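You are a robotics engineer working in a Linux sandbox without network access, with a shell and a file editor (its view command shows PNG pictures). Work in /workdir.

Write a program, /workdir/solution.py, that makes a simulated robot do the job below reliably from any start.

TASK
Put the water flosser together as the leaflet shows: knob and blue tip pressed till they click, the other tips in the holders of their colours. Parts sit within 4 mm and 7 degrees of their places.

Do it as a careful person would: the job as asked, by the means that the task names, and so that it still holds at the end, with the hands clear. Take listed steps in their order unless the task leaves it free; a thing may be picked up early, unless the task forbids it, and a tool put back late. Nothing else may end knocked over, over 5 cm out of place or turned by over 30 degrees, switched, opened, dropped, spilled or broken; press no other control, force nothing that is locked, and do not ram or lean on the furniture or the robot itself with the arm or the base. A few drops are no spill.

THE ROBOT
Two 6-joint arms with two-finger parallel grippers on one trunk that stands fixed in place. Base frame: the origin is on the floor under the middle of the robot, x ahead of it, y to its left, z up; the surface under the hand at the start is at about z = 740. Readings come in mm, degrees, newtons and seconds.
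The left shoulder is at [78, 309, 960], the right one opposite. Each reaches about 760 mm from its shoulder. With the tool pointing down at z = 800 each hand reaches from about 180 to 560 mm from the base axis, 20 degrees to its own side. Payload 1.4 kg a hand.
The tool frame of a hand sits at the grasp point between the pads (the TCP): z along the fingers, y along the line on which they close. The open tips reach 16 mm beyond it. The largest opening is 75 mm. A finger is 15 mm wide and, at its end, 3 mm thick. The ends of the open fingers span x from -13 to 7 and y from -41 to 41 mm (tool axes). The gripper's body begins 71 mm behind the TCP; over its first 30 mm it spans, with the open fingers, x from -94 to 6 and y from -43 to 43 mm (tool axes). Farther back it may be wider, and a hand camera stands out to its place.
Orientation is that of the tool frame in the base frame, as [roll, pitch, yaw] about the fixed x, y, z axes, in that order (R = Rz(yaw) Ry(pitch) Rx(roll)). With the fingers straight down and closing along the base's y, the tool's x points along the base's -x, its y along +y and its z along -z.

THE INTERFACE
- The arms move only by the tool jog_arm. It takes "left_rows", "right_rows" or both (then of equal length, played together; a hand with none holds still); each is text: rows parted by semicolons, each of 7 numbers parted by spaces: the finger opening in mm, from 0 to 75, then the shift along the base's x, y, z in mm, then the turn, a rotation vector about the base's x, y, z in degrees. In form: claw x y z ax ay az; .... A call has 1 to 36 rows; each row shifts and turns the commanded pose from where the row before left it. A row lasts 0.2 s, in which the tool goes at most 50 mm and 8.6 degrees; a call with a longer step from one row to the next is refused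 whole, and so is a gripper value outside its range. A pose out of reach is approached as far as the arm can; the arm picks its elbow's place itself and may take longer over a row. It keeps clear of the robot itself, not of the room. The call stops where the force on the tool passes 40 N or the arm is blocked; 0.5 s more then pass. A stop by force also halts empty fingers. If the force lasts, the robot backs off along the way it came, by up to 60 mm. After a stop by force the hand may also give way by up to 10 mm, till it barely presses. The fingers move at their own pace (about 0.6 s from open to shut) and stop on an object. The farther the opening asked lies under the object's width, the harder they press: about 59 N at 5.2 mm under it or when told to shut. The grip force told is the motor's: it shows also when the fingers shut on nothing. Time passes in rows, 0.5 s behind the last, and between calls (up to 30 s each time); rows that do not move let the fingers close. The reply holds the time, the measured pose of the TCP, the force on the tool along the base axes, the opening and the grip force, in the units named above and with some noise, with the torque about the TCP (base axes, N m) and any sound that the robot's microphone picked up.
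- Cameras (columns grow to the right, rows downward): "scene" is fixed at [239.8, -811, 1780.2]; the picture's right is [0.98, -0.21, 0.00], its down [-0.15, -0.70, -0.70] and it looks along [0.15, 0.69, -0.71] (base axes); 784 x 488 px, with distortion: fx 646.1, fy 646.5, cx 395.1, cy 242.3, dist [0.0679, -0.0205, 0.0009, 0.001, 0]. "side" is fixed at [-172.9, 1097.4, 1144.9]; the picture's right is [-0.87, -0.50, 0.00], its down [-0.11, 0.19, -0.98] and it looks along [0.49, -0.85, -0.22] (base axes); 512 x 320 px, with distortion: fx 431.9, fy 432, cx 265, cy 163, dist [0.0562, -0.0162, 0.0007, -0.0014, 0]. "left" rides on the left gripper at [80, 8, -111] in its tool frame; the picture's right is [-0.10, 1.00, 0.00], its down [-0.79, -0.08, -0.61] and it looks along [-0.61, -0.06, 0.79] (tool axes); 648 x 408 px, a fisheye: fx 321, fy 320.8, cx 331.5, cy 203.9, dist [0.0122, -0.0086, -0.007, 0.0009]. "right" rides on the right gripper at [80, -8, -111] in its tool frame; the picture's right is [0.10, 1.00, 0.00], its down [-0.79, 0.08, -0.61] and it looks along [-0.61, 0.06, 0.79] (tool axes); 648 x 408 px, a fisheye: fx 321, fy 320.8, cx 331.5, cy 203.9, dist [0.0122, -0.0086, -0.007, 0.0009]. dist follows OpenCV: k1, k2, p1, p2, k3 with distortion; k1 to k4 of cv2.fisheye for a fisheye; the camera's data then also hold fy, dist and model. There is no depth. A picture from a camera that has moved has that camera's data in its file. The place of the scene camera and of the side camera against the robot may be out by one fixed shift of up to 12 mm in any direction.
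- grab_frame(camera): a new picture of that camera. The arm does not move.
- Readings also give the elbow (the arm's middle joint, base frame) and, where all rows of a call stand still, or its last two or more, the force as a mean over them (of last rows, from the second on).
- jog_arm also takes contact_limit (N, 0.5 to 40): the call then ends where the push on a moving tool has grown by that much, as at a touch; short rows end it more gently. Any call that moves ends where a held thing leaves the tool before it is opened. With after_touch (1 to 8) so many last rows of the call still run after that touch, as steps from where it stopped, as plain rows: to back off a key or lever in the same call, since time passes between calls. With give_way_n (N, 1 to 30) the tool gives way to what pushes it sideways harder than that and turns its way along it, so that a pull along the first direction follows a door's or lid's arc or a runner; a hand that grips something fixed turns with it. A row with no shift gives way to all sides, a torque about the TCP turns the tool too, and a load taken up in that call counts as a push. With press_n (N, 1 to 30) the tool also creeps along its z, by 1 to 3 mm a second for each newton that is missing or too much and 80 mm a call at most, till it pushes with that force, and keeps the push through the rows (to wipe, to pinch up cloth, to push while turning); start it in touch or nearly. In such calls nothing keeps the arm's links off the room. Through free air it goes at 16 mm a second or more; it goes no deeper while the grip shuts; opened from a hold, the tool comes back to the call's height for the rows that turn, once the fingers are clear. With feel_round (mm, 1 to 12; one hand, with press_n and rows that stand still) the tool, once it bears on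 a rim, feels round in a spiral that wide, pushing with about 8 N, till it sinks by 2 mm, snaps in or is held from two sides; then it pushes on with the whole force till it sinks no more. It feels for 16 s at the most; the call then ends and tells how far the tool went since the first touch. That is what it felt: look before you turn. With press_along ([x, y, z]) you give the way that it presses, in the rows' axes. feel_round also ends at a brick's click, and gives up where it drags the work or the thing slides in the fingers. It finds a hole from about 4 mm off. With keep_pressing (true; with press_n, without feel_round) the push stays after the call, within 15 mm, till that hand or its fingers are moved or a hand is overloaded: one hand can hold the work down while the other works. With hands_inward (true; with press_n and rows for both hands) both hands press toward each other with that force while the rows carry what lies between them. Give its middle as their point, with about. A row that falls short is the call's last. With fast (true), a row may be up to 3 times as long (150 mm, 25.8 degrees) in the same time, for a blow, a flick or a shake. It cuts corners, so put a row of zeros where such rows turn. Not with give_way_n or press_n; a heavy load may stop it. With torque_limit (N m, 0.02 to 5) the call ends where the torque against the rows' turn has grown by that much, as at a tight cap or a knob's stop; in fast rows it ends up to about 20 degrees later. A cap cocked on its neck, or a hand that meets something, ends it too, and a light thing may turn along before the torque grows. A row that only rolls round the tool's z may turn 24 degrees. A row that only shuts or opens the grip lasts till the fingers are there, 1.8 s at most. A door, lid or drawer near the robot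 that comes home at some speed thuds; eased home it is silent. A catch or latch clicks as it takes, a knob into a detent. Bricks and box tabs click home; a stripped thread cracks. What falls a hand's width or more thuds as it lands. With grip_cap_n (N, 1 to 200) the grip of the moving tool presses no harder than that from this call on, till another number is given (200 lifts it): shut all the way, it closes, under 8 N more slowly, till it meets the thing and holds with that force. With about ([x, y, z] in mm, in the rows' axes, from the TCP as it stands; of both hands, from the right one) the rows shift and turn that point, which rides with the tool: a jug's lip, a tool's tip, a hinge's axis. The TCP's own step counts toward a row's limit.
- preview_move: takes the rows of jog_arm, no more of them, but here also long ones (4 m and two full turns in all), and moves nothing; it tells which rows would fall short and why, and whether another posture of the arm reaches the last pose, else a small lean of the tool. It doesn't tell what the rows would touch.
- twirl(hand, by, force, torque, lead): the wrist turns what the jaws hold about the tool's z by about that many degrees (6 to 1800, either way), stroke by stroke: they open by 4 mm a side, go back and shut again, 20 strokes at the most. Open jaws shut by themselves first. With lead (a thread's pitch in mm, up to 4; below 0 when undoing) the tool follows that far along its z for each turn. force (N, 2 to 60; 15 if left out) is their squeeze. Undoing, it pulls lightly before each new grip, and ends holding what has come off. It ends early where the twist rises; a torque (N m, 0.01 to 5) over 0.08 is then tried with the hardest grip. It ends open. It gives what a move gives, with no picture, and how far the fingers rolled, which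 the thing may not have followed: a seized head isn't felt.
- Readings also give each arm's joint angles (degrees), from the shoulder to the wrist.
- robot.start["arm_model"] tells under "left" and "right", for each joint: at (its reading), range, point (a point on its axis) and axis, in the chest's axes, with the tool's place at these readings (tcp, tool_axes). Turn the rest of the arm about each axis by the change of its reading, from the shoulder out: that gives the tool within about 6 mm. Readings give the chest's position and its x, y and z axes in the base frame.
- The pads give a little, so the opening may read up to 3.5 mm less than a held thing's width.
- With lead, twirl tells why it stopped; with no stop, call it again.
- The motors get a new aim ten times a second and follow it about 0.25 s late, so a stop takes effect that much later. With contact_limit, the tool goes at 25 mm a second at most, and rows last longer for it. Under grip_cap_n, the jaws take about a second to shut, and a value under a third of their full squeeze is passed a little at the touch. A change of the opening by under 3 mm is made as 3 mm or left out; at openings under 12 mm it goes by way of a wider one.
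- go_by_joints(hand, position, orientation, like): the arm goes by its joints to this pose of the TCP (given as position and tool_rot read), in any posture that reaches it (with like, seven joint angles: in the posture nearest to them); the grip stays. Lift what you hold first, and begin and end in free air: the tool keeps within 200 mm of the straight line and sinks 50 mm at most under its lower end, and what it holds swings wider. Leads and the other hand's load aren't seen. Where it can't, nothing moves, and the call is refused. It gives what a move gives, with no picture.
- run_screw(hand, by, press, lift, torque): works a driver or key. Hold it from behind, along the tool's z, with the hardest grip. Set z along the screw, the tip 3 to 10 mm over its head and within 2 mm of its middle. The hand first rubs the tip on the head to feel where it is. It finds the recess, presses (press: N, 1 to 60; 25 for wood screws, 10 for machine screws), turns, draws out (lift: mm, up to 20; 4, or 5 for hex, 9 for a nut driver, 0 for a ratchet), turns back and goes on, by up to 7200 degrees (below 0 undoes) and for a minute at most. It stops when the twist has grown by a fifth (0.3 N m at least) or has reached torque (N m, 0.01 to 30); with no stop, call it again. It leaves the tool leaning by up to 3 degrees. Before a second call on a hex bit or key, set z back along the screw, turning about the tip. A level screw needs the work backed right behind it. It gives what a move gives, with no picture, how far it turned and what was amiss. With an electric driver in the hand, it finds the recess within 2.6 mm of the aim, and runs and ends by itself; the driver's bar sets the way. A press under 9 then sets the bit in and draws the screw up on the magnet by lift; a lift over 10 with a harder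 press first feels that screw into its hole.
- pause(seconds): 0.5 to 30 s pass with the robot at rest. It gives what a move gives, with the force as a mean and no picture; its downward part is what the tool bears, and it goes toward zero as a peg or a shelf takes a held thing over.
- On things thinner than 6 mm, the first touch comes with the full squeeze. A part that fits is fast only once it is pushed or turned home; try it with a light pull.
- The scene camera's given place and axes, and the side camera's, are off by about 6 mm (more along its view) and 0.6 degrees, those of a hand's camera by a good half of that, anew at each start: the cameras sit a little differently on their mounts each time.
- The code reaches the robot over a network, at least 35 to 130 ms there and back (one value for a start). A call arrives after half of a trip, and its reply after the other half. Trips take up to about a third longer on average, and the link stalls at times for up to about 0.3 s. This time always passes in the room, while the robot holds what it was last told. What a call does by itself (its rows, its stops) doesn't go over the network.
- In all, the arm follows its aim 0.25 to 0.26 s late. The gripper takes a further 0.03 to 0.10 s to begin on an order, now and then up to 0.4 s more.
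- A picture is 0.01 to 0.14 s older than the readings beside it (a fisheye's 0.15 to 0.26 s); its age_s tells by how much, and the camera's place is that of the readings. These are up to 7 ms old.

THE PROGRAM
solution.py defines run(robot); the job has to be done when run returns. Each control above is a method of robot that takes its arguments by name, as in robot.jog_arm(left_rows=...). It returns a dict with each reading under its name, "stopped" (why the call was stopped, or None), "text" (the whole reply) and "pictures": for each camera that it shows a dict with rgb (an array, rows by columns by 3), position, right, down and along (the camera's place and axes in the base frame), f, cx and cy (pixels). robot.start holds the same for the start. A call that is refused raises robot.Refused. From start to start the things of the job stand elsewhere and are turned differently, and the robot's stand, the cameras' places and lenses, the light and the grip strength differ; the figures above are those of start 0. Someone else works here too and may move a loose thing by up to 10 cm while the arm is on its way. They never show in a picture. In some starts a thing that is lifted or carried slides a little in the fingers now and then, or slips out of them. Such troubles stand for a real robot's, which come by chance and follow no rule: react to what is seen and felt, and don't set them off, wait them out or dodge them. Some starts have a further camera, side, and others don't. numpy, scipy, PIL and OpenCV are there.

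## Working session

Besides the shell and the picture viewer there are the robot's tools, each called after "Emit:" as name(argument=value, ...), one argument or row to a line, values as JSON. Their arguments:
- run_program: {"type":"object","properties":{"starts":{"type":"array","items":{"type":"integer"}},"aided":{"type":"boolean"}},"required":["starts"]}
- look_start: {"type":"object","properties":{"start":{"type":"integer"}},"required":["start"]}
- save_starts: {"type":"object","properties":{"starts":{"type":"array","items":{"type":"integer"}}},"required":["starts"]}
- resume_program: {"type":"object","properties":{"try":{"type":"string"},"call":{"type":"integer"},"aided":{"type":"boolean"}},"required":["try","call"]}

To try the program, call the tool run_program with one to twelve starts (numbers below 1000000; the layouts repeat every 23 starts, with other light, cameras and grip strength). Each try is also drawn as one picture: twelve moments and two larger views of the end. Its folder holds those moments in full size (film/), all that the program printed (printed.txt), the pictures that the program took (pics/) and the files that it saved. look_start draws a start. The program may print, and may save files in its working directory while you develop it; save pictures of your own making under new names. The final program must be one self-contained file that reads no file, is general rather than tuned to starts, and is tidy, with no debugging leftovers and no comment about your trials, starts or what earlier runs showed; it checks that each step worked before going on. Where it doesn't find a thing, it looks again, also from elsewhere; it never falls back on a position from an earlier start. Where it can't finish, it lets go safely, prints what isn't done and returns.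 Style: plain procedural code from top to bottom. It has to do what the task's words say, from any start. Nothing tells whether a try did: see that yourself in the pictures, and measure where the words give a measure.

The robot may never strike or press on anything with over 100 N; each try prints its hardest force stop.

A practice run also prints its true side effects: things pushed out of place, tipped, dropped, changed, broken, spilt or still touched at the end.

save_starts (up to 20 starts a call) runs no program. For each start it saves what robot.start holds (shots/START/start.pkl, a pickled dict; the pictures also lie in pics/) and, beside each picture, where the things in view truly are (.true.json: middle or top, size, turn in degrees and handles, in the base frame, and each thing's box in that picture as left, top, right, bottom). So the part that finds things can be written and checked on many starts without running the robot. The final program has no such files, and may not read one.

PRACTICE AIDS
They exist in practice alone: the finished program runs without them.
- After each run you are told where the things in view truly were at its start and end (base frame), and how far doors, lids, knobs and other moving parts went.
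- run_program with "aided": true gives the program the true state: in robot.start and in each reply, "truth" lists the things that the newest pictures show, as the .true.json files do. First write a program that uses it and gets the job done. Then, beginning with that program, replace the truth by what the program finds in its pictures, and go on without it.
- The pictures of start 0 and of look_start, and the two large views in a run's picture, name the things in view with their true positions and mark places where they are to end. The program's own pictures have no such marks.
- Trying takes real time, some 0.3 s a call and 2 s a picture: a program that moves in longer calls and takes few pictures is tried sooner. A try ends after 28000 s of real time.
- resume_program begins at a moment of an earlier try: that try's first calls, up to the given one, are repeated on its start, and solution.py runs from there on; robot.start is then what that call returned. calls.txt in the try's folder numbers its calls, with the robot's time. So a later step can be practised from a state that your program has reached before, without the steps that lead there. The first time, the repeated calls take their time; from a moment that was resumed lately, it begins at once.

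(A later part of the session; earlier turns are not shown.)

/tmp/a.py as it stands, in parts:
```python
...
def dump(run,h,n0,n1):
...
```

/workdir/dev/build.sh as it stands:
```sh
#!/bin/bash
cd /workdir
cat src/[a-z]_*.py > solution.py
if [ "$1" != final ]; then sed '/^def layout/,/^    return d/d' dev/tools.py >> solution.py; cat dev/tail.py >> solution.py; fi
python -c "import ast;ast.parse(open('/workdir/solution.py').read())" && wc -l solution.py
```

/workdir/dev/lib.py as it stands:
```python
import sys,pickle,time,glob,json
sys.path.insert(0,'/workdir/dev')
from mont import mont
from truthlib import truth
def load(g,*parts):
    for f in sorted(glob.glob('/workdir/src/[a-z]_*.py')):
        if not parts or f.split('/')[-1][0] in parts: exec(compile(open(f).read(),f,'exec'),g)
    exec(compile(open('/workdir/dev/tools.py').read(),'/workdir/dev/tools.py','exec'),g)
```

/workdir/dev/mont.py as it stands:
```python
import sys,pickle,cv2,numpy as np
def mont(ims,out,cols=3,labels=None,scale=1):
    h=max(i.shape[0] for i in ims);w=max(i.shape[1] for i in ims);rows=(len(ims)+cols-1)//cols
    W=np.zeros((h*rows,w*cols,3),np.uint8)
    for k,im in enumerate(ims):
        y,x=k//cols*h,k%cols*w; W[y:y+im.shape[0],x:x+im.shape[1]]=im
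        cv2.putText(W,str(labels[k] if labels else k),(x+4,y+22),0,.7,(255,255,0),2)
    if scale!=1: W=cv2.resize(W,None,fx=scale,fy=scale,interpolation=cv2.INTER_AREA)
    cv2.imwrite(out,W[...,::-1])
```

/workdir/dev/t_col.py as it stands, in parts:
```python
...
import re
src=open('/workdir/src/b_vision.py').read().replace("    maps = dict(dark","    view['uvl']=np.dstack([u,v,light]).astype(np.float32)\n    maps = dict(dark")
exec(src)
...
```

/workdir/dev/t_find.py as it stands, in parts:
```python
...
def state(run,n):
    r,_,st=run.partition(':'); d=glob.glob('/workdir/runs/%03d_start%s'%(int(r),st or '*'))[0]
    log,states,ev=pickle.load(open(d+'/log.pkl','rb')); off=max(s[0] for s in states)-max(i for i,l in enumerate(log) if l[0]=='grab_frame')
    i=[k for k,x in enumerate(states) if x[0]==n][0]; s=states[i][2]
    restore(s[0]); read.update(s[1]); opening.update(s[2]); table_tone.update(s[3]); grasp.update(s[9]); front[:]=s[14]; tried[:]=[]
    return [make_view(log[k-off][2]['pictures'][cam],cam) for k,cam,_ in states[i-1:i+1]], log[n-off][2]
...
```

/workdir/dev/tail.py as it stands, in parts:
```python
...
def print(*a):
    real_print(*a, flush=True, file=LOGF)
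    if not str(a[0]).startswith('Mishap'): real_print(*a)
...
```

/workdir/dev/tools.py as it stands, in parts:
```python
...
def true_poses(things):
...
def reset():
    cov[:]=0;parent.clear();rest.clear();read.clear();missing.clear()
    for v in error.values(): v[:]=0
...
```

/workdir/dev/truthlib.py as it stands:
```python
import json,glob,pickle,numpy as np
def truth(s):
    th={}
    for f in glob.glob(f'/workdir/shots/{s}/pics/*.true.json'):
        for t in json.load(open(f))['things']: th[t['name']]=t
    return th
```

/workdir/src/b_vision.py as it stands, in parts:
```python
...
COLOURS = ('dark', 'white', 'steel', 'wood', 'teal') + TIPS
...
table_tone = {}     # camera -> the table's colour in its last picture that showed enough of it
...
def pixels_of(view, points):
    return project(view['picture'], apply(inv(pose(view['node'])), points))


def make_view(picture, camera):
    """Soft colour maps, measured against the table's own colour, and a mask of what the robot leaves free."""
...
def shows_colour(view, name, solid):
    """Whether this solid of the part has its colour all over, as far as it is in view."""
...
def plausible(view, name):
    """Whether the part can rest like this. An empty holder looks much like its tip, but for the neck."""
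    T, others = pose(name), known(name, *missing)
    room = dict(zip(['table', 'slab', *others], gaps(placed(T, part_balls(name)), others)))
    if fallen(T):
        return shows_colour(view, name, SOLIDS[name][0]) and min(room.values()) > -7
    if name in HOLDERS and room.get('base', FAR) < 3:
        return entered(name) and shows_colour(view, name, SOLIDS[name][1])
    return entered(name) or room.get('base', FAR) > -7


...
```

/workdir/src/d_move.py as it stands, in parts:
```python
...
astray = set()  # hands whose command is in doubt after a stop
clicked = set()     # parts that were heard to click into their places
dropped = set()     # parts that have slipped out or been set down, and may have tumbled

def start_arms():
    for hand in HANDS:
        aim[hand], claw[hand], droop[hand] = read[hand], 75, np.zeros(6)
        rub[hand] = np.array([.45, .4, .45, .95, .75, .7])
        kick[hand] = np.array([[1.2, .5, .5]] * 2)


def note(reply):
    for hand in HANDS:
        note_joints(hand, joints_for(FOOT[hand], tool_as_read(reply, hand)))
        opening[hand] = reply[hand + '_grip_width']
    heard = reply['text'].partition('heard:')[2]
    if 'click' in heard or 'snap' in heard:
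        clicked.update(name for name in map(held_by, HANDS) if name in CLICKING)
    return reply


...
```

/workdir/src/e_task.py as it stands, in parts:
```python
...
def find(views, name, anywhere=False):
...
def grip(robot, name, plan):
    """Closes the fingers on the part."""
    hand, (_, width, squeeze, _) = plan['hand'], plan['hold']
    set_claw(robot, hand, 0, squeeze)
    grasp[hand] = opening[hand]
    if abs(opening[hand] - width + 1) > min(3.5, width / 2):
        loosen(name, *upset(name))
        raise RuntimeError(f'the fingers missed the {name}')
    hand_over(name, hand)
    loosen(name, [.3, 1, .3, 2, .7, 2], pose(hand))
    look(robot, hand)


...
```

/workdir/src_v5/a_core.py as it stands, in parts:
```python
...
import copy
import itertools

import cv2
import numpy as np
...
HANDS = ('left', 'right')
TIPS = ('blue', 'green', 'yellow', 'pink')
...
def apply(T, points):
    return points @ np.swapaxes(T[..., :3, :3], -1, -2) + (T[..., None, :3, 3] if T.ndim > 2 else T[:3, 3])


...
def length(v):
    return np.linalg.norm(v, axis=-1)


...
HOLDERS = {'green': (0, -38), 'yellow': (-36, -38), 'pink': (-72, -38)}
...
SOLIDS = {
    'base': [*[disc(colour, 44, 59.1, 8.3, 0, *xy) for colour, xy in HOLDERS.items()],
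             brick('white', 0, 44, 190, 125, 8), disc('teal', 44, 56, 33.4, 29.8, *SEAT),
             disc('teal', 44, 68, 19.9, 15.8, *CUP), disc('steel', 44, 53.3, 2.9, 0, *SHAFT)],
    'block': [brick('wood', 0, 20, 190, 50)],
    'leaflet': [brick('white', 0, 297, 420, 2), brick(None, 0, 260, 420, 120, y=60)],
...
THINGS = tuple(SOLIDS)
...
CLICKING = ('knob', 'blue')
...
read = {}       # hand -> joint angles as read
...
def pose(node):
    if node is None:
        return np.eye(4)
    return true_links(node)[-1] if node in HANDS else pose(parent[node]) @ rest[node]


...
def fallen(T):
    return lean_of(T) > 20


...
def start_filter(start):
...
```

```bash
cd /workdir && ls; ls tries 2>/dev/null | tail -5; cat dev/show.sh; cat dev/sb.sh; cat dev/brief.sh; cat dev/tail.py
```

```text
dev
pics
runs
shots
solution.py
src
src_v1
src_v2
src_v3
src_v4
src_v5
start0
#!/bin/bash
# show.sh RUN:START from to : the log between two call numbers
r=${1%%:*}; d=$(ls -d /workdir/runs/$(printf %03d $r)_start$([[ $1 == *:* ]] && echo ${1##*:} || echo "*") | head -1)
awk -v a=$2 -v b=$3 '{ if (match($0,/^\[[0-9]+\]/)) n=substr($0,2,RLENGTH-2)+0; if (n>=a && n<=b) print }' $d/log.txt | grep -vE "${X:- drive }" | sed -E 's/ +/ /g; s/\[ /[/g; s/ \]/]/g; s/ kick.*//; s/ sd \[[^]]*\]//' | { [ -n "$SEEN" ] && cat || sed -E 's/ [a-z]{3}:-?[0-9.]+//g'; } | cut -c1-${W:-200}
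#!/bin/bash
# sb.sh RUN : terse form of brief.sh
for d in /workdir/runs/$(printf %03d ${1%%:*})_start$([[ $1 == *:* ]] && echo ${1##*:} || echo "*"); do W=100000 /workdir/dev/brief.sh ${1%%:*}:${d##*start} | sed -E 's/ survey[^;]*;/ survey;/g; s/(\[[0-9]+\] doubt arm [a-z]+ )+/doubt /g; s/(ins pr1 ){2,}/ins* /g; s/(dragged \[[^]]*\])[^;]*;/\1;/g; s/\.[0-9]*//g; s/ROUND\[[^]]+\]/ROUND+/' | cut -c1-${W:-1200}; done
#!/bin/bash
# brief.sh RUN... : one short block a run
for d in $(for r in "$@"; do ls -d /workdir/runs/$(printf %03d ${r%%:*})_start$([[ $r == *:* ]] && echo ${r##*:} || echo "*"); done); do echo "--- $(basename $d)"
grep -E "== |!!|Mishap|Not done|insert|dragged|survey|MOVED|Error|END|press|bearings|SLIP|doubt|line [0-9]+, in" $d/log.txt | grep -vE "^\[0\] search" | sed -E 's/ +/ /g; s/\[ /[/g; s/ \]/]/g; s/== PUT [a-z]+//; s/^\[[0-9]+\] insert, gap.*/ins/; s/^\[[0-9]+\] press calls ([0-9]+).*/pr\1/; s/^\[[0-9]+\] !! jog_arm None \[.heard: ([a-z ]+).\]/<\1>/; s/^\[[0-9]+\] == STEP [a-z]+ True/OK;/; s/^\[[0-9]+\] == STEP [a-z]+ False/no;/; s/== TAKE //; s/^\[[0-9]+\] *$//; s/array//g; s/; the commanded pose is now the measured one//; s/== ROUND (\[[^]]*\]).*/ROUND\1/; s/ pr0//; s/(base [^(]*)\(.*/\1/' | tr '\n' ' ' | sed -E 's/ +/ /g; s/ pr0//g' | cut -c1-${W:-1500}; echo; done


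# ======== development instrumentation (not part of the final program)
import pickle, time, traceback
np.set_printoptions(precision=1, suppress=True, linewidth=220)
DEV = dict(n=0, log=[], truth={}, last=None, fresh=set(), pic=0)
import builtins; LOGF = open('log.txt', 'w'); real_print = builtins.print
def say(*a): real_print('[%d]' % DEV['n'], *a, flush=True, file=LOGF)
def print(*a):
    real_print(*a, flush=True, file=LOGF)
    if not str(a[0]).startswith('Mishap'): real_print(*a)
class Recorder:
    def __init__(s, robot):
        s.robot, s.Refused, s.start = robot, robot.Refused, robot.start
        DEV['log'].append(('start', {}, robot.start)); s.keep(robot.start)
    def keep(s, r):
        if r.get('truth'):
            P = true_poses(r['truth']); DEV['truth'].update(P); DEV['fresh'] = set(P); DEV['raw'] = {KEY.get(t['name']): t for t in r['truth']}
        if 'left_position' in r: DEV['last'] = r
    def __getattr__(s, name):
        def call(**k):
            r = getattr(s.robot, name)(**k); DEV['n'] += 1
            DEV['log'].append((name, k, r)); s.keep(r)
            extra = [l for l in r['text'].split('\n') if not l.startswith(('left_', 'right_', 'time_s', 'chest', 'stops so', 'stopped')) and 'joints allow' not in l] if name != 'grab_frame' else []
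            if r.get('stopped') or extra: say('  !!', name, r.get('stopped'), extra)
            return r
        return call
def spy(name, before=None, after=None):
    f = globals()[name]
    def g(*a, **k):
        x = before(*a, **k) if before else None
        r = f(*a, **k)
        if after: after(r, x, *a, **k)
        return r
    globals()[name] = g
def sd(node, other):
    H = adjoint(inv(shift(*pose(node)[:3, 3]))) @ (sensitivity(node) - sensitivity(other))
    return np.sqrt(np.diag(H @ cov @ H.T))
def after_look(view, x, robot, camera, *a):
    name = DEV.get('part'); s = 'look %s ' % camera + ' '.join('%s:%.1f' % (n[:3], v) for n, v in view['seen'].items() if v)
    if name and name in rest:
        c = PLACES[name][0] if name in PLACES else 'base'
        if parent[name] in HANDS or parent[name] == c:
            ref = place_of(name) if name in PLACES else pose('base'); R = inv(ref) @ pose(name)
            s += ' | at %s lean %.1f sd %s' % (pose(name)[:3, 3] - ref[:3, 3], lean_of(R), sd(name, c)[:3])
            if name in DEV['fresh'] and c in DEV['fresh'] and name in PLACES:
                t = DEV['raw'][name]; s += ' TRUE %s tilt %s' % (DEV['truth'][name][:3, 3] - (DEV['truth'][c] @ PLACES[name][1])[:3, 3], t['tilt'])
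        if camera in HANDS and parent[name] in (None, camera):
            T = inv(pose(camera)) @ pose(name); s += ' | in tool %s axis %s' % (T[:3, 3], T[:3, 2] * 57.3)
    say(s)
    DEV.setdefault('states', []).append((DEV['n'], camera, copy.deepcopy((FILTER, read, opening, table_tone, aim, claw, droop, rub, kick, grasp, astray, clicked, counts, tried, front))))
    cv2.imwrite('o%03d.jpg' % DEV['n'], overlay(view)[..., ::-1])
def after_drive(r, x, robot, hand, corners, pace, *a, **k):
    F = np.array(DEV['last'][hand + '_force'])
    with np.printoptions(precision=2):
        say('   drive', hand[0], 'n%d' % len(corners), 'go', (true_links(hand, corners[-1])[-1] - x)[:3, 3].round(1), 'res', (pose(hand) - true_links(hand, corners[-1])[-1])[:3, 3].round(1), 'dq', read[hand] - corners[-1], 'F', F)
spy('look', after=after_look)
spy('drive', lambda robot, hand, *a, **k: pose(hand), after_drive)
def after_press(r, x, robot, name, *a):
    hand = parent[name]; say('   press calls', DEV['n'] - x, 'at', pose(name)[:3, 3] - place_of(name)[:3, 3], 'F', DEV['last'][hand + '_force'], DEV['last'][hand + '_wrist_torque'])
spy('press', lambda *a: DEV['n'], after_press)
spy('insert', lambda robot, name, m: say('   insert, gap %.1f' % (pose(name)[2, 3] - m[2])))
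spy('home_in', lambda robot, hand, p, *a: (DEV['n'], apply(inv(pose(hand)), p)), lambda r, x, robot, hand, p, g, *a: say('   home', g - p, 'calls', DEV['n'] - x[0], 'res', apply(pose(hand), x[1]) - g, 'kick', kick[hand].ravel(), 'rub', rub[hand], 'dr', droop[hand]))
spy('set_claw', after=lambda r, x, robot, hand, *a: say('   claw', a, opening[hand], DEV['last'][hand + '_grip_force']))
spy('approach', lambda robot, name, plan: (DEV.update(part=name), say('== TAKE', name, describe(plan), (spot_of(pose('base')), spot_of(plan['path'][-1])) if 'path' in plan else '')))
spy('drag_base', after=lambda *a: say('dragged', spot_of(pose('base')), errs(DEV['truth'])))
spy('step', after=lambda r, x, robot, name: say('== STEP', name, in_place(name)))
spy('study_knob', after=lambda *a: say('== STUDY', apply(pose('knob'), middle_of('knob')), 'axis', pose('knob')[:3, 2] * 57.3, [DEV.get('raw', {}).get('knob', {}).get(k) for k in ('centre', 'tilt', 'yaw')]))
spy('lay_aside', lambda robot, name: say('== LAY ASIDE', name))
spy('set_down', lambda robot, name: say('== SET DOWN', name))
spy('look_round', after=lambda *a: say('== ROUND', undone(), ' '.join('%s%s' % (n[:3], (inv(place_of(n)) @ pose(n))[:3, 3]) for n in ORDER if n in rest and parent[n])))
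spy('take_bearings', lambda robot, h: read[h], lambda r, x, robot, h: say('bearings', read[h] - x))
spy('put', lambda robot, name, *a: say('== PUT', name, *[x for x in a if isinstance(x, str)]))
spy('search', lambda views, name, *a: pose(name) if name in rest else None, lambda r, x, views, name, *a: say('search', name, r, (pose(name)[:3, 3], round(lean_of(pose(name)))) if name in rest else None, 'MOVED %.0f' % length((x - pose(name))[:3, 3]) if x is not None and length((x - pose(name))[:3, 3]) > 8 else ''))
spy('survey', after=lambda *a: say('survey', errs(DEV['truth'])))
spy('check_fingers', lambda v: rest[v['node']], lambda r, x, v: say('fingers', v['hand'], twist_of(inv(x) @ rest[v['node']])))
spy('doubt_arm', lambda h: say('doubt arm', h) if DEV['n'] else 0)
spy('measure_moved', lambda v, name, f: pose(name), lambda r, x, v, name, f: say('   SLIP' if parent[name] in HANDS else '   nudged', name, v['hand'], (pose(name) @ nudge(r['twist']) - x)[:3, 3], 'agree', f['agree'], r['agree']) if r is not f else 0)
EVENTS = []
real_run = run
def run(robot):
    t = time.time()
    try: real_run(Recorder(robot))
    except Exception: traceback.print_exc(); print(traceback.format_exc())
    say('END real %.0f s' % (time.time() - t))
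    pickle.dump((DEV['log'], DEV.get('states'), EVENTS), open('log.pkl', 'wb'))
```

```bash
cd /workdir && grep -n "pop" runs/031_start12/log.txt; n=$(grep "pop" runs/031_start12/log.txt | head -1 | sed -E 's/^\[([0-9]+)\].*/\1/'); W=200 dev/show.sh 31:12 $((n-12)) $((n+8))
```

```text
240:[172]   !! jog_arm None ['heard: pop']
[161] home [-0.6 -1.3 -2.7] calls 2 res [0.8 0.9 2.8]
[162] look right | at [2.5 1.4 18.1] lean 1.5 TRUE [2.2 0.1 18.] tilt 2 | in tool [6.1 1.8 18.7] axis [-47.3 -2.8 -32.2]
[162] insert, gap 8.8
[165] nudged base right [1.4 0.3 -1.2] agree 320 319
[165] look right | at [0.1 1.1 1.5] lean 1.8 TRUE [0.1 -0.2 1.] tilt 3 | in tool [6.1 1.8 18.7] axis [-47.3 -2.8 -32.2]
[171] !! jog_arm None ['heard: snap']
[171] press calls 6 at [-1.5 0.2 -2.7] F [-4.4, -2.1, 12.1] [0.14, 0.22, 0.0]
[172] !! jog_arm None ['heard: pop']
[173] !! jog_arm None ['heard: snap']
[173] claw (40.6,) 40.7 0.0
[175] look right | at [0.1 0.1 0.2] lean 1.8 TRUE [0.1 -0.2 0.] tilt 0
[176] look scene | at [0.2 0.1 0.2] lean 1.8 TRUE [0.1 -0.2 0.] tilt 0
[176] == STEP knob True
[179] fingers left [0. -0. 0. -0. -0. 0.]
[179] look left | at [0. 0. 0.] lean 0.0 TRUE [0.1 -0.2 0.] tilt 0
[180] look scene | at [-0. -0.4 -0.1] lean 0.0 TRUE [0.1 -0.2 0.] tilt 0
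```

```bash
cd /workdir && W=170 dev/show.sh 31:16 120 200
```

```text
[121] home [-0.9 1.5 -2.2] calls 5 res [0.2 -0.6 2.1]
[122] look left | at [1.5 -2.3 17.] lean 1.2 TRUE [1.8 -4. 16.] tilt 1 | in tool [4.9 -0.1 22.6] axis [-35.8 -0.4 -44.8]
[122] insert, gap 7.7
[125] nudged base left [0.7 -2. -1.4] agree 294 293
[125] look left | at [0.7 -0.6 9.] lean 1.1 TRUE [1.3 -0.9 7.] tilt 4 | in tool [4.9 -0.1 22.6] axis [-35.9 -0.1 -44.7]
[126] press calls 1 at [0.6 0.3 9.] F [-0.4, -0.9, 7.7] [-0.04, -0.07, 0.02]
[127] look left | at [0.5 -0.6 9.1] lean 0.9 TRUE [1.3 -0.9 7.] tilt 4 | in tool [4.9 -0.1 22.6] axis [-36. -0.1 -44.6]
[131] look scene | at [2.2 -3.1 17.8] lean 1.0 TRUE [4.3 -2.9 15.] tilt 3
[132] look left | at [3.2 -3.1 17.] lean 2.2 TRUE [4.3 -2.9 15.] tilt 3 | in tool [4.4 -0.1 22.6] axis [-35. -0.3 -45.3]
[138] home [-1.6 1.4 -1.7] calls 6 res [0.1 -0. 0.7]
[139] look left | at [1. -1.9 15.8] lean 1.6 TRUE [2.3 -1.9 14.] tilt 4 | in tool [4.5 -0. 22.6] axis [-35.1 -0.5 -45.3]
[143] home [0.6 0.2 -0.5] calls 4 res [0.4 0. 0.9]
[144] look left | at [1.8 -2.1 16.2] lean 1.6 TRUE [3.3 -2.9 14.] tilt 4 | in tool [4.5 -0. 22.6] axis [-35.1 -0.4 -45.3]
[144] insert, gap 6.9
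[147] look left | at [1.5 -1.6 9.] lean 0.9 TRUE [1.3 -0.9 6.] tilt 6 | in tool [4.6 -0. 22.4] axis [-35.6 -0.5 -44.9]
[148] press calls 1 at [1. -1.7 9.1] F [-1.2, 0.7, 8.1] [-0.03, -0.08, -0.01]
[149] look left | at [0.3 -0.5 9.4] lean 0.4 TRUE [1.3 -0.9 6.] tilt 6 | in tool [4.9 -0.1 21.8] axis [-36.1 -0.3 -44.5]
[153] look scene | at [1. -1.6 17.5] lean 1.0 TRUE [3.3 -1.9 14.] tilt 6
[154] look left | at [1.9 -0.6 17.5] lean 1.1 TRUE [3.3 -1.9 14.] tilt 6 | in tool [5.4 -0. 21.3] axis [-37.8 -0.2 -43.1]
[157] home [-1.5 0.3 -2.2] calls 3 res [0.7 -0.8 2.4]
[158] look left | at [-0. -0.2 16.7] lean 1.8 TRUE [1.3 -1.9 13.] tilt 6 | in tool [5.4 0. 21.3] axis [-38. -0.1 -42.9]
[161] home [0.4 -0.1 -1.4] calls 3 res [0.5 -0.8 2.]
[162] look left | at [0.1 -1.8 17.3] lean 1.6 TRUE [1.3 -2.9 14.] tilt 6 | in tool [5.4 -0. 21.3] axis [-38. -0.1 -42.9]
[165] home [0.3 1.5 -2.] calls 3 res [0.8 -0.7 2.2]
[166] look left | at [1.7 -0.7 17.5] lean 1.3 TRUE [3.3 -1.9 14.] tilt 6 | in tool [5.4 -0. 21.3] axis [-37.9 -0. -43.]
[166] insert, gap 8.2
[169] look left | at [0.5 0.1 9.7] lean 2.1 TRUE [2.3 -0.9 6.] tilt 8 | in tool [5.8 -0.1 20.6] axis [-38.4 0.2 -42.5]
[170] press calls 1 at [0.3 0.4 9.8] F [-2.0, 2.1, 8.0] [-0.1, -0.06, -0.02]
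[171] look left | at [-0.6 1.2 10.1] lean 2.8 TRUE [2.3 -0.9 6.] tilt 8 | in tool [6.2 -0.1 19.9] axis [-38.9 0.2 -42.]
[175] look scene | at [3.3 -3. 16.3] lean 0.8 TRUE [6.3 -4.9 13.] tilt 4
[176] look left | at [3.9 -3.1 15.9] lean 0.2 TRUE [6.3 -5.9 13.] tilt 4 | in tool [6.4 -0.1 19.6] axis [-39.5 0.2 -41.5]
[185] home [-1.1 0.1 -0.6] calls 9 res [0.3 -0. 0.7]
[186] look left | at [1.2 -3.6 14.9] lean 0.9 TRUE [3.3 -5.9 12.] tilt 5 | in tool [6.4 -0.1 19.6] axis [-39.5 0.2 -41.5]
[192] home [1.6 0.5 0.4] calls 6 res [0.1 0.1 0.2]
[193] look left | at [2.8 -3.2 15.6] lean 0.6 TRUE [4.3 -5.9 13.] tilt 4 | in tool [6.4 -0.1 19.5] axis [-39.6 0.3 -41.4]
[193] insert, gap 6.3
[196] look left | at [4.6 -5.3 10.7] lean 0.3 TRUE [7.3 -7.9 8.] tilt 5 | in tool [6.6 -0.1 19.4] axis [-39.8 -0.3 -41.2]
[197] press calls 1 at [4.2 -4.9 10.8] F [-0.4, 0.2, 6.8] [-0.02, -0.07, 0.01]
[198] look left | at [4.1 -5.1 10.8] lean 0.4 TRUE [7.3 -7.9 8.] tilt 5 | in tool [6.8 -0.1 19.2] axis [-40. -0.7 -41.]
```

```bash
cd /workdir && for d in runs/02[5-9]_* runs/03*_*; do awk -v d=$(basename $d) '/== PUT/ {if (p!="") printf "%s:%d ", p, n; p=substr($4,1,3); n=0} /insert, gap/ {n++} END {printf "%s:%d  <- %s\n", p, n, d}' $d/log.txt | sed -E 's/[a-z]{3}:1 //g'; done | grep -v "^ *<-" | head -70; cat runs/0[1-3]*/log.txt | grep -o "heard: [a-z ,]*" | sort | uniq -c
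```

```text
tan:0  <- 025_start130
kno:2  <- 025_start137
tan:0 wan:0  <- 026_start0
tan:0  <- 026_start1
tan:0  <- 026_start20
tan:0 wan:0 gre:0  <- 026_start5
tan:0  <- 027_start130
tan:0  <- 028_start147
kno:2  <- 028_start152
kno:0 lid:0  <- 029_start2
kno:0 kno:8 kno:0 kno:0 kno:0 kno:0 kno:0 kno:0 kno:0 kno:0 kno:0  <- 029_start3
kno:0 kno:8 kno:8 kno:8 kno:8 kno:8 kno:8 kno:8 kno:0 kno:0 kno:0 kno:0  <- 029_start4
kno:0 lid:0 lid:0 lid:0 lid:2  <- 029_start6
kno:0  <- 029_start7
kno:0 kno:8 kno:8 kno:0 kno:0 kno:0 kno:0 kno:0 kno:0 kno:0  <- 029_start8
kno:0  <- 030_start10
kno:0  <- 030_start11
kno:0  <- 030_start3
kno:0 kno:0 kno:0 kno:0  <- 030_start4
kno:0  <- 030_start8
kno:0 kno:3  <- 030_start9
kno:0  <- 031_start12
kno:0 kno:2  <- 031_start13
kno:0  <- 031_start14
kno:0  <- 031_start15
kno:0 kno:8  <- 031_start16
kno:0  <- 031_start17
      1 heard: pop
    103 heard: snap
      6 heard: thud
      1 heard: thud, thud
```

```bash
cd /workdir && python - <<'EOF'
import re
p='src/d_move.py'; s=open(p).read()
s=s.replace("""clicked = set()     # parts that were heard to click into their places
""","""taken = []      # the things in the order in which they were gripped
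clicked = set()     # parts that were heard to click into their places
""")
s=s.replace("""    heard = reply['text'].partition('heard:')[2]
    if 'click' in heard or 'snap' in heard:
        clicked.update(name for name in map(held_by, HANDS) if name in CLICKING)
""","""    for sound in re.findall('click|snap|pop', reply['text'].partition('heard:')[2]):
        if taken and taken[-1] in CLICKING:
            (clicked.discard if sound == 'pop' else clicked.add)(taken[-1])
""")
open(p,'w').write(s)
p='src/a_core.py'; s=open(p).read()
s=s.replace("import itertools\n","import itertools\nimport re\n")
open(p,'w').write(s)
p='src/e_task.py'; s=open(p).read()
s=s.replace("""    hand, (_, width, squeeze, _) = plan['hand'], plan['hold']
    set_claw""","""    hand, (_, width, squeeze, _) = plan['hand'], plan['hold']
    taken.append(name)
    set_claw""")
open(p,'w').write(s)
EOF
SEEN=1 W=220 dev/show.sh 31:12 0 30 | grep -E "search|look" | head -40; grep -c "search yellow" runs/028_*/log.txt; grep -E "search .*MOVED" runs/028_*/log.txt | sed -E 's/runs.028_start//; s/.log.txt//; s/ +/ /g' | cut -c1-120
```

```text
[0] search base True (array([505.8, 53.7, 740.]), 0) 
[0] search block True (array([521.9, 313.2, 740.]), 0) 
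[0] search leaflet True (array([843.4, 113.1, 740.1]), 31) 
[0] search tank False None 
[0] search wand True (array([668. , 251.1, 740.]), 0) 
[0] search lid True (array([717.3, 60.6, 740.]), 0) 
[0] search knob True (array([672.4, 133. , 740.]), 0) 
[0] search blue False None 
[0] search green True (array([506.4, 297.3, 746.3]), 0) 
[0] search yellow True (array([516.2, 318.7, 746.3]), 0) 
[0] search pink True (array([479. , 264.2, 746.3]), 0) 
[3] look left bas:0.9 blo:0.9 lea:0.2 lid:0.9 kno:0.9 gre:0.9 yel:-1.0 pin:0.8
[4] look scene bas:0.9 blo:0.9 lea:1.0 wan:0.6 lid:1.0 kno:0.9 gre:0.6 yel:-0.1 pin:-0.1
[4] search tank True (array([441.5, -120.8, 740.]), 0) 
[4] search blue True (array([531.8, 335.6, 746.2]), 1) 
[4] search yellow True (array([560.6, 370.6, 746.3]), 0) MOVED 70
[7] look right bas:0.4 blo:0.8 tan:1.0 wan:0.4 lid:0.9 blu:0.9 gre:0.9 yel:-0.1 pin:1.0
[8] look scene blo:0.9 lea:1.0 tan:0.3 wan:0.6 blu:-0.1 gre:0.6 yel:-0.1 pin:0.7
[8] search yellow True (array([513.2, 321. , 746.3]), 0) MOVED 69
[11] look left bas:0.6 lea:0.7 wan:0.7 lid:0.8 kno:1.0 | in tool [48.3 2.2 144.9] axis [-36.4 -0.4 -44.2]
[12] look scene bas:0.9 blo:0.9 lea:1.0 tan:0.4 lid:1.0 kno:1.0 gre:0.7 pin:0.7
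[14] look left bas:0.5 lea:0.4 wan:0.5 lid:0.7 kno:1.0 | in tool [0.3 2.1 91.] axis [-36.2 -0.4 -44.4]
[16] look left bas:0.3 lea:0.3 wan:0.4 lid:0.6 kno:1.0 | in tool [4.6 -1.5 54.1] axis [-36.9 -0. -43.8]
[18] look left bas:0.2 lea:0.3 wan:-0.1 lid:0.4 kno:1.0 | in tool [5.9 0.6 21.1] axis [-36.7 -0.2 -44.]
[20] look left bas:0.2 lea:0.3 wan:-0.1 lid:0.5 kno:0.6 | at [150.1 142.9 -44.8] lean 0.7 TRUE [147.2 145.1 -44.] tilt 0 | in tool [6. -0.1 21.4] axis [-36.6 0.3 -44.1]
[22] look left bas:0.2 lea:0.3 wan:0.4 lid:0.7 kno:0.9 | at [152. 141.8 -7.1] lean 1.5 TRUE [148.2 144.1 -7.] tilt 0 | in tool [5.8 -0.3 21.4] axis [-36. 0.8 -44.6]
[27] look left bas:0.8 blo:1.0 lea:0.3 tan:0.9 lid:0.9 blu:0.9 gre:0.9 yel:-1.0 pin:0.9 | in tool [-254.1 -73.1 228.8] axis [-0.2 0.3 -57.3]
[28] look scene bas:0.9 blo:0.9 lea:1.0 tan:0.5 wan:0.6 lid:1.0 blu:-0.1 gre:0.6 yel:-0.1 pin:0.7
[28] search knob True (array([563.2, 45.1, 792.3]), 1) MOVED 56
[28] search yellow True (array([561.8, 371.2, 746.5]), 1) MOVED 70
[30] look left bas:0.8 lea:0.3 tan:0.9 wan:0.1 lid:0.9 kno:0.2 | in tool [17.2 -4.6 112.1] axis [-19.5 2.5 -53.8]
runs/028_start142/log.txt:4
runs/028_start143/log.txt:2
runs/028_start144/log.txt:10
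runs/028_start145/log.txt:5
runs/028_start146/log.txt:1
runs/028_start147/log.txt:5
runs/028_start148/log.txt:6
runs/028_start149/log.txt:2
runs/028_start150/log.txt:3
runs/028_start151/log.txt:3
runs/028_start152/log.txt:5
runs/028_start153/log.txt:3
143:[20] search base True (array([471.8, 97.8, 739.9]), 0) MOVED 59
144:[37] search knob True (array([446.5, -68. , 739.1]), 3) MOVED 73
147:[84] search tank True (array([501.3, -4.7, 766.7]), 73) MOVED 96
152:[151] search knob True (array([ 448.4, -195.2, 788.2]), 12) MOVED 16
153:[89] search knob True (array([ 246.2, -148.2, 739.9]), 0) MOVED 74
153:[89] search green True (array([401.1, -89. , 781. ]), 10) MOVED 406
153:[358] search green True (array([349.7, 313.4, 746.3]), 1) MOVED 402
```

```bash
cd /workdir && cat dev/det2.py; cat dev/t_find.py; cat dev/replay.py | head -60; sed -n 1,60p dev/tools.py
```

```text
# det2.py RUN:START,name,call .. : enlarged fit details over several runs
from lib import *
load(globals(),'a','b')
ims=[];lab=[]
for a in sys.argv[1:]:
    run,name,n=a.split(','); n=int(n); r,_,st=run.partition(':'); d=glob.glob('/workdir/runs/%03d_start%s'%(int(r),st or '*'))[0]
    log,states,ev=pickle.load(open(d+'/log.pkl','rb')); off=max(s[0] for s in states)-max(i for i,l in enumerate(log) if l[0]=='grab_frame')
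    _,cam,s=[x for x in states if x[0]==n][0]
    restore(s[0]); read.update(s[1]); opening.update(s[2]); table_tone.update(s[3])
    v=make_view(log[n-off][2]['pictures'][cam],cam)
    ims.append(detail(v,name,460,25)); lab.append(a)
    T=pose(name);H=relative(name,v['node']); m=match(v,name,T,H@cov@H.T+PICTURE_NOISE); print(a,{k:float(np.round(m[k],2)) for k in ('agree','due','total','support','share','surprise')})
mont(ims,'/workdir/pics/m.png',cols=4,labels=lab)
# t_find.py RUN:START,name,call[,any] : repeats a search with the two views that end at this call
from lib import *
load(globals())
def state(run,n):
    r,_,st=run.partition(':'); d=glob.glob('/workdir/runs/%03d_start%s'%(int(r),st or '*'))[0]
    log,states,ev=pickle.load(open(d+'/log.pkl','rb')); off=max(s[0] for s in states)-max(i for i,l in enumerate(log) if l[0]=='grab_frame')
    i=[k for k,x in enumerate(states) if x[0]==n][0]; s=states[i][2]
    restore(s[0]); read.update(s[1]); opening.update(s[2]); table_tone.update(s[3]); grasp.update(s[9]); front[:]=s[14]; tried[:]=[]
    return [make_view(log[k-off][2]['pictures'][cam],cam) for k,cam,_ in states[i-1:i+1]], log[n-off][2]
if __name__=='__main__':
  for a in sys.argv[1:]:
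    run,name,n=a.split(',')[:3]; views,r=state(run,int(n)); was=name in missing
    before=copy.deepcopy(FILTER)
    for v in views: v['seen']={name:track(v,name)}
    restore(before)
    for anywhere in (False,True):
        t=time.time(); ok=search(views,name,anywhere)
        print(a,'missing' if was else '',ok,apply(pose(name),middle_of(name)).round(),round(lean_of(pose(name))),'%.1fs'%(time.time()-t),[(t['centre'],t['tilt']) for t in r.get('truth',[]) if KEY.get(t['name'])==name])
        if ok: break
# replay.py RUN:START name first last : tracks again from the state at one look through the following ones
from lib import *
load(globals())
def replay(run,name,first,last,show=True):
    r,_,st=run.partition(':'); d=glob.glob('/workdir/runs/%03d_start%s'%(int(r),st or '*'))[0]
    log,states,ev=pickle.load(open(d+'/log.pkl','rb')); S={x[0]:x for x in states}; s=S[first][2]
    restore(s[0]); read.update(s[1]); opening.update(s[2]); table_tone.update(s[3]); grasp.update(s[9]); ims=[];lab=[]
    for n in range(first+1,last+1):
        call,k,reply=log[n]
        if call!='grab_frame': note(reply); continue
        cam=k['camera']; v=make_view(reply['pictures'][cam],cam); p=S[n][2][0][1][name]
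        if p!=parent[name] and p in HANDS: hand_over(name,p); loosen(name,[.3,1,.3,2,.7,2],pose(p))
        if show and cam in HANDS: ims.append(detail(v,name,300,25)); lab.append('%d before'%n)
        seen=track_all(v)
        if cam in HANDS:
            T=inv(pose(cam))@pose(name); print(n,'%.2f'%seen[name],T[:3,3].round(1),(T[:3,2]/RAD).round(1),'at',(pose(name)-place_of(name))[:3,3].round(1))
            if show: ims.append(detail(v,name,300,25)); lab.append('%d after'%n)
    if show: mont(ims,'/workdir/pics/m.png',cols=6,labels=lab)
if __name__=='__main__': replay(sys.argv[1],sys.argv[2],int(sys.argv[3]),int(sys.argv[4]))
np.set_printoptions(precision=2,suppress=True,linewidth=200)
KEY={'flosser base':'base','tip block':'block','flosser tank':'tank','flosser tank lid':'lid','flosser wand':'wand','pressure knob':'knob','leaflet':'leaflet',**{t+' flosser tip':t for t in TIPS}}
def true_poses(things):
    P={}
    for t in things:
        k=KEY.get(t['name'])
        if not k: continue
        T=shift(*t['centre'][:2],t['foot_top_z'][0])@turn('z',t['yaw'])
        if k in TIPS: T=T@shift(0,2.2,0)
        if k=='leaflet': T=T@shift(0,-96,0)@LEAFLET_LEAN
        P[k]=T
    return P
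def reset():
    cov[:]=0;parent.clear();rest.clear();read.clear();missing.clear()
    for v in error.values(): v[:]=0
def overlay(view,s=1):
    im=cv2.resize(view['picture']['rgb'],None,fx=s,fy=s,interpolation=cv2.INTER_CUBIC)
    for n,T in known().items():
        e=outline(view,n,T)
        for p in pixels_of(view,apply(T,e['points'])):
            if np.abs(p).max()<3000: cv2.circle(im,tuple(int(v) for v in np.round((p+.5)*s-.5)),0 if s<2 else 1,(255,0,255) if n in missing else (255,0,0),-1)
    return im if view['node']=='scene' else np.ascontiguousarray(im[::-1,::-1])
def errs(P):
    o=[]
    for n in THINGS:
        if n not in rest: o.append(n+':NONE')
        elif n in P:
            d=pose(n)[:3,3]-P[n][:3,3]; y=wrap(2*(yaw_of(pose(n))-yaw_of(P[n])))/2 if n=='block' else wrap(yaw_of(pose(n))-yaw_of(P[n]))
            o.append('%s:%.0f'%(n,length(d))+('/%.0f'%y if n in('base','block','leaflet') else '')+('!!' if length(d)>22 else '')+('?' if n in missing else ''))
    return ' '.join(o)
def detail(view,name,size=400,pad=15):
    T=pose(name);e=outline(view,name,T);px=pixels_of(view,apply(T,e['points']))
    if len(px)<3: return np.zeros((size,size,3),np.uint8)
    tg=pixels_of(view,apply(T,e['points']+.1*e['along']))-px;nr=tg[:,::-1]*[1,-1]/length(tg)[:,None]
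    nr*=np.sign(((pixels_of(view,apply(T,e['points']+.1*e['across']))-px)*nr).sum(1))[:,None]
    off,ok=seek(view,e['colour'],px,nr,3)
    H,W=view['rgb'].shape[:2];q=np.clip(px,0,[W,H]);c=(q.max(0)+q.min(0))/2;s=size/(np.ptp(q,axis=0).max()+2*pad)
    im=cv2.warpAffine(view['picture']['rgb'],np.array([[s,0,size/2-s*c[0]],[0,s,size/2-s*c[1]]]),(size,size),flags=cv2.INTER_CUBIC)
    f=lambda p:tuple(int(v) for v in np.round(np.clip((p-c)*s+size/2,-9999,9999)))
    for p,n,o,k in zip(px,nr,off,ok):
        cv2.circle(im,f(p),1,(255,0,0) if not k else (0,255,0) if abs(o)<1 else (255,160,0),-1)
        if k and abs(o)>=1: cv2.circle(im,f(p+o*n),1,(0,0,255),-1)
    return im if view['node']=='scene' else np.ascontiguousarray(im[::-1,::-1])
def layout(s):
    reset(); d=pickle.load(open(f'/workdir/shots/{s}/start.pkl','rb')); start_filter(d)
    P=true_poses(truth(s).values()); P['leaflet']=pickle.load(open('/workdir/dev/leaf.pkl','rb'))[s]
    for n in P: settle(n,None,P[n],[.5]*6)
    return d
def describe(p):
    if not np.isfinite(p['cost']): return '   --     '
    g=p['grip']; return '%s%2.0f/%2.0f:%4.1f'%(p['hand'][0].upper(),p['hold'][0],180-lean_of(g),p['cost'])
```

```bash
cd /workdir/dev && cat > t_maps.py <<'EOF'
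# t_maps.py RUN:START,name,call,colour.. : crop round a thing, with colour maps
from lib import *
load(globals())
import t_find
from t_find import state
ims=[];lab=[]
for a in sys.argv[1:]:
    run,name,n,*cols=a.split(','); views,r=state(run,int(n)); v=views[-1]
    c=t_find.pixels_of(v,t_find.apply(t_find.pose(name),np.array([[0,0,30.]])))[0]; s=5; size=460
    M=np.array([[s,0,size/2-s*c[0]],[0,s,size/2-s*c[1]]])
    ims.append(cv2.warpAffine(v['picture']['rgb'],M,(size,size),flags=cv2.INTER_CUBIC)); lab.append(a)
    H=v['rgb'].shape[0]
    for col in cols:
        i=COLOURS.index(col); m=(np.clip(v['colours'][i*H:(i+1)*H],0,1)*255).astype(np.uint8)
        ims.append(np.dstack([cv2.warpAffine(m,M,(size,size))]*3)); lab.append(col)
mont(ims,'/workdir/pics/m.png',cols=3,labels=lab)
EOF
python t_maps.py 31:12,block,8,yellow,wood 28:144,block,8,yellow,wood
```

```text
(no output)
```

View /workdir/pics/m.png

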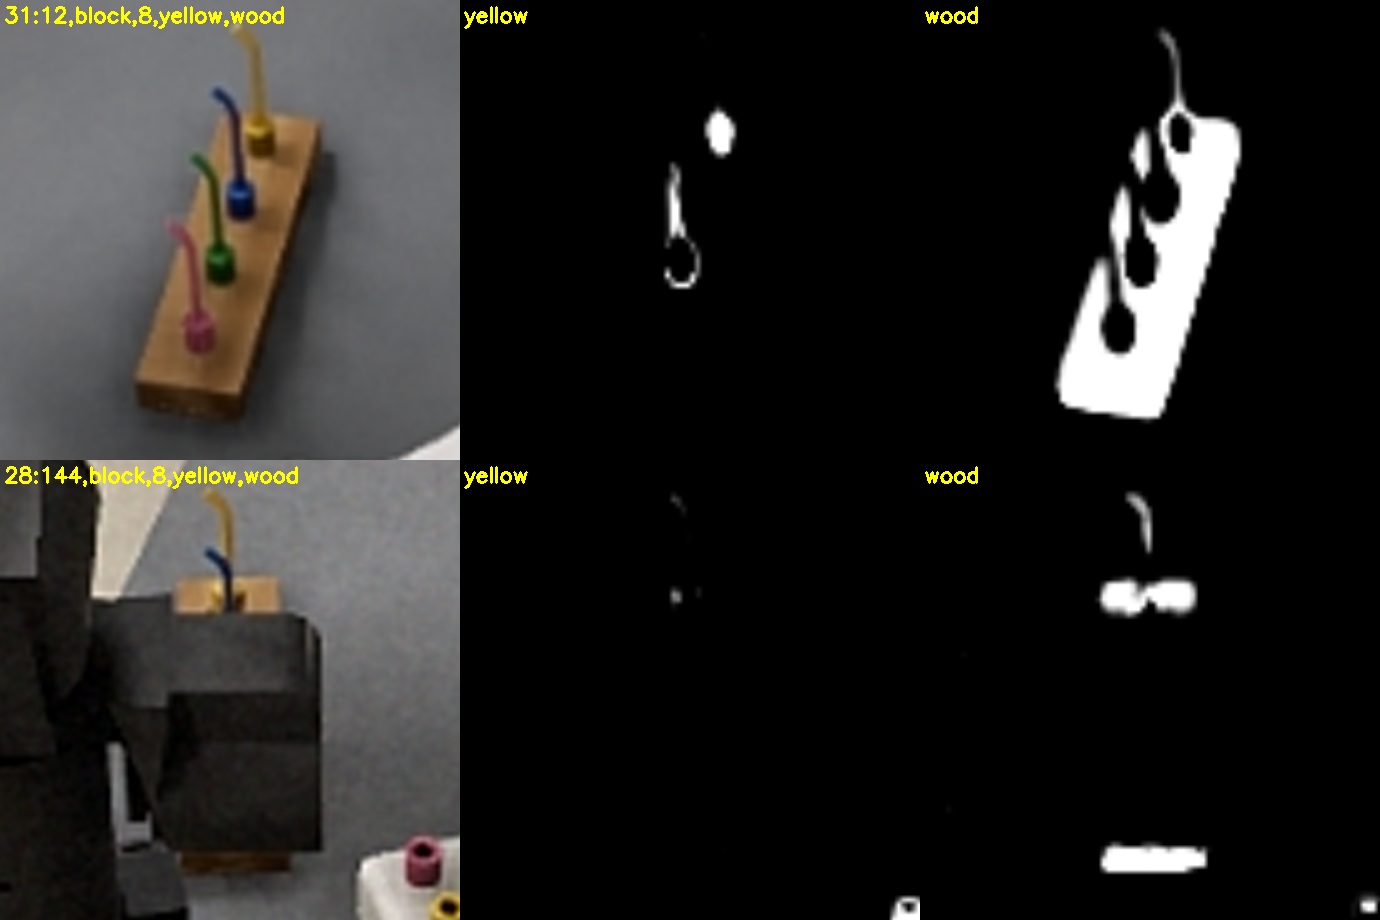

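```bash
cd /workdir/dev && cat t_start.py; cat lib.py; ls
```

```text
# t_start.py RUN:START.. : replays the looks of a try up to its first grip
from lib import *
load(globals(),'a','b','c','d','e')
class Fake:
    def grab_frame(s,camera): return s.r
def replay(a,verbose=False,upto=60):
    r,_,st=a.partition(':'); d=glob.glob('/workdir/runs/%03d_start%s'%(int(r),st or '*'))[0]
    log=pickle.load(open(d+'/log.pkl','rb'))[0]; start=log[0][2]; P=true_poses(truth(st).values())
    reset(); table_tone.clear(); start_filter(start); start_arms()
    views=[make_view(start['pictures'][c],c) for c in ('scene',*HANDS)]
    f=[check_fingers(v) for v in views[1:]]; f=''
    for name in THINGS:
        find(views[:1],name)
    print(a,f,errs(P))
    robot=Fake(); line=[]; ims=[]; last=None
    for n,(name,k,r) in enumerate(log[1:upto],1):
        if name!='grab_frame':
            note(r)
            if 'grip_cap_n' in k: break
            continue
        robot.r=r; cam=k['camera']; v=look(robot,cam,cam!='scene' and opening[cam]>74.5)
        if cam=='scene' and last is not None and log[n-1][0]=='grab_frame':
            for t in THINGS:
                if lacking([t]) or opening[last['hand']]>74.5 and last['seen'][t]<0: find([last,v],t)
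        last=v if cam!='scene' else None
        if verbose: print(n,cam,' '.join('%s:%.1f'%(t[:3],s) for t,s in v['seen'].items() if s),'|',errs(P),error['left offset'],error['right offset']); ims.append((n,overlay(v)))
        if cam!='scene': line.append('%s%d/%d'%(cam[0],sum(s>0 for s in v['seen'].values()),sum(s<0 for s in v['seen'].values()))+'!'*sum(s==-1 for s in v['seen'].values()))
    print('   ',' '.join(line),errs(P))
    return ims
if __name__=='__main__':
    args=[a for a in sys.argv[1:] if ':' in a]; show=[int(a) for a in sys.argv[1:] if ':' not in a]
    for a in args:
        ims=replay(a,bool(show),max(show)+1 if show else 45)
        if show: mont([i for n,i in ims if n in show],'/workdir/pics/m.png',cols=3,labels=[n for n,i in ims if n in show],scale=.8)
import sys,pickle,time,glob,json
sys.path.insert(0,'/workdir/dev')
from mont import mont
from truthlib import truth
def load(g,*parts):
    for f in sorted(glob.glob('/workdir/src/[a-z]_*.py')):
        if not parts or f.split('/')[-1][0] in parts: exec(compile(open(f).read(),f,'exec'),g)
    exec(compile(open('/workdir/dev/tools.py').read(),'/workdir/dev/tools.py','exec'),g)
Cs.pkl
Cs2.pkl
brief.sh
build.sh
cal1.py
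cal2.py
cal3.py
det.py
det2.py
e1.py
e2.py
e3.py
e4.py
e_firm.py
exp.sh
fr2.py
fr3.py
geo.py
hv.py
kin0.py
leaf.pkl
lib.py
map.py
mk_held.py
mk_views.py
mont.py
ov.py
replay.py
sab.sh
sb.sh
show.sh
t_block.py
t_col.py
t_cost.py
t_costs.py
t_det.py
t_drag.py
t_find.py
t_fr.py
t_held.py
t_held2.py
t_k.py
t_knob.py
t_leaf.py
t_lie.py
t_maps.py
t_plan.py
t_reach.py
t_shape.py
t_start.py
t_study.py
t_tmp.py
t_tmp2.py
t_trk.py
t_van.py
tail.py
tools.py
top.py
truthlib.py
vis0.py
x1.py
x10.py
x11.py
x12.py
x2.py
x3.py
x4.py
x5.py
x6.py
x7.py
x8.py
x9.py
```

```bash
cd /workdir/dev && cat > t_first.py <<'EOF'
# t_first.py : first finds from the scene picture over all recorded starts
from lib import *
import os
from multiprocessing import Pool
load(globals(),'a','b','c','d','e')
if not os.path.exists('starts.pkl'):
    out={}
    for d in sorted(glob.glob('/workdir/runs/0[123]*_start*')):
        st=int(d.split('start')[-1])
        if st in out or not os.path.exists(d+'/log.pkl'): continue
        s=pickle.load(open(d+'/log.pkl','rb'))[0][0][2]
        if s.get('time_s',1)==0: out[st]=s
    pickle.dump(out,open('starts.pkl','wb'))
S=pickle.load(open('starts.pkl','rb'))
def one(st):
    start=S[st]
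    try: P=true_poses(truth(st).values())
    except Exception: return None
    reset(); table_tone.clear(); start_filter(start); start_arms()
    v=make_view(start['pictures']['scene'],'scene')
    for name in THINGS: find([v],name)
    return st,[n for n in THINGS if n not in rest],[n for n in THINGS if n in rest and n in P and length(pose(n)[:3,3]-P[n][:3,3])>28]
if __name__=='__main__':
    R=[r for r in Pool(4).map(one,sorted(S)) if r]
    print(len(S),len(R),'none',collections.Counter(n for r in R for n in r[1]),'wrong',[(r[0],r[2]) for r in R if r[2]])
EOF
cat truthlib.py; nproc; time python t_first.py
```

```text
import json,glob,pickle,numpy as np
def truth(s):
    th={}
    for f in glob.glob(f'/workdir/shots/{s}/pics/*.true.json'):
        for t in json.load(open(f))['things']: th[t['name']]=t
    return th
2
64 64 none Counter({'blue': 17, 'yellow': 13, 'green': 8, 'tank': 7, 'wand': 6, 'pink': 3, 'knob': 2, 'lid': 2, 'base': 1, 'block': 1}) wrong [(7, ['block']), (12, ['yellow']), (19, ['knob'])]
real	2m23.040s
user	4m31.690s
sys	0m3.525s
```

```bash
cd /workdir && cp src/b_vision.py /tmp/b_keep.py && python - <<'EOF'
p='src/b_vision.py'; s=open(p).read()
s=s.replace("""    if fallen(T):
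        return shows_colour(view, name, SOLIDS[name][0]) and min(room.values()) > -7
    if name in HOLDERS""","""    if (fallen(T) or name in TIPS) and not shows_colour(view, name, SOLIDS[name][0]):
        return False
    if fallen(T):
        return min(room.values()) > -7
    if name in HOLDERS""")
open(p,'w').write(s)
EOF
cd dev && time python t_first.py
```

```text
64 64 none Counter({'blue': 17, 'yellow': 14, 'green': 12, 'tank': 7, 'wand': 6, 'pink': 5, 'knob': 2, 'lid': 2, 'base': 1, 'block': 1}) wrong [(7, ['block']), (19, ['knob']), (124, ['pink'])]
real	2m21.925s
user	4m39.918s
sys	0m1.045s
```

```bash
cd /workdir && cp /tmp/b_keep.py src/b_vision.py && awk 'length>120 {print FILENAME":"FNR": "length": "$0}' src/*.py; dev/build.sh final; python - <<'EOF'
import ast,re,collections
src=open('/workdir/solution.py').read(); t=ast.parse(src)
names=collections.Counter(n.id for n in ast.walk(t) if isinstance(n,ast.Name) and isinstance(n.ctx,ast.Load))
for n in t.body:
    if isinstance(n,ast.FunctionDef):
        if not names[n.name]: print('unused function',n.name)
        loads={x.id for x in ast.walk(n) if isinstance(x,ast.Name) and isinstance(x.ctx,ast.Load)}
        for a in n.args.args:
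            if a.arg not in loads: print('unused arg',n.name,a.arg)
        for x in ast.walk(n):
            if isinstance(x,ast.Name) and isinstance(x.ctx,ast.Store) and x.id not in loads and x.id!='_': print('unused local',n.name,x.id)
    elif isinstance(n,ast.Assign):
        for x in ast.walk(n):
            if isinstance(x,ast.Name) and isinstance(x.ctx,ast.Store) and not names[x.id]: print('unused global',x.id)
EOF
```

```text
src/b_vision.py:358: 121:     """Updates the thing from the view. Gives the share of its outline seen; under 0 where it should show and doesn't."""
src/c_plan.py:74: 121:     first, last = (np.clip(q + detours, np.minimum(JOINT_LOW, q), np.maximum(JOINT_HIGH, q)) for q in (read[hand], goal))
src/c_plan.py:106: 121:     across, up = 13 * np.cos(tilt * RAD), 13 * np.sin(tilt * RAD)      # from one corner of the finger's end to the other
src/c_plan.py:234: 122:     merit = ((x - 460) / 50) ** 2 + ((y - 60) / 70) ** 2 + (wrap(yaw + 85) / 35) ** 2 + 2 * ramp(room, 60, 20) + cost / 25
src/c_plan.py:260: 122:                 return dict(cost=costs.min(), hand=HANDS[hand], grip=grips[kind, angle], hold=HOLDS['base'][0], path=path)
src/c_plan.py:265: 121:     """The next stroke towards a spot at which these parts go on much more easily; None if there is no need or no way."""
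1964 solution.py
unused function run
```

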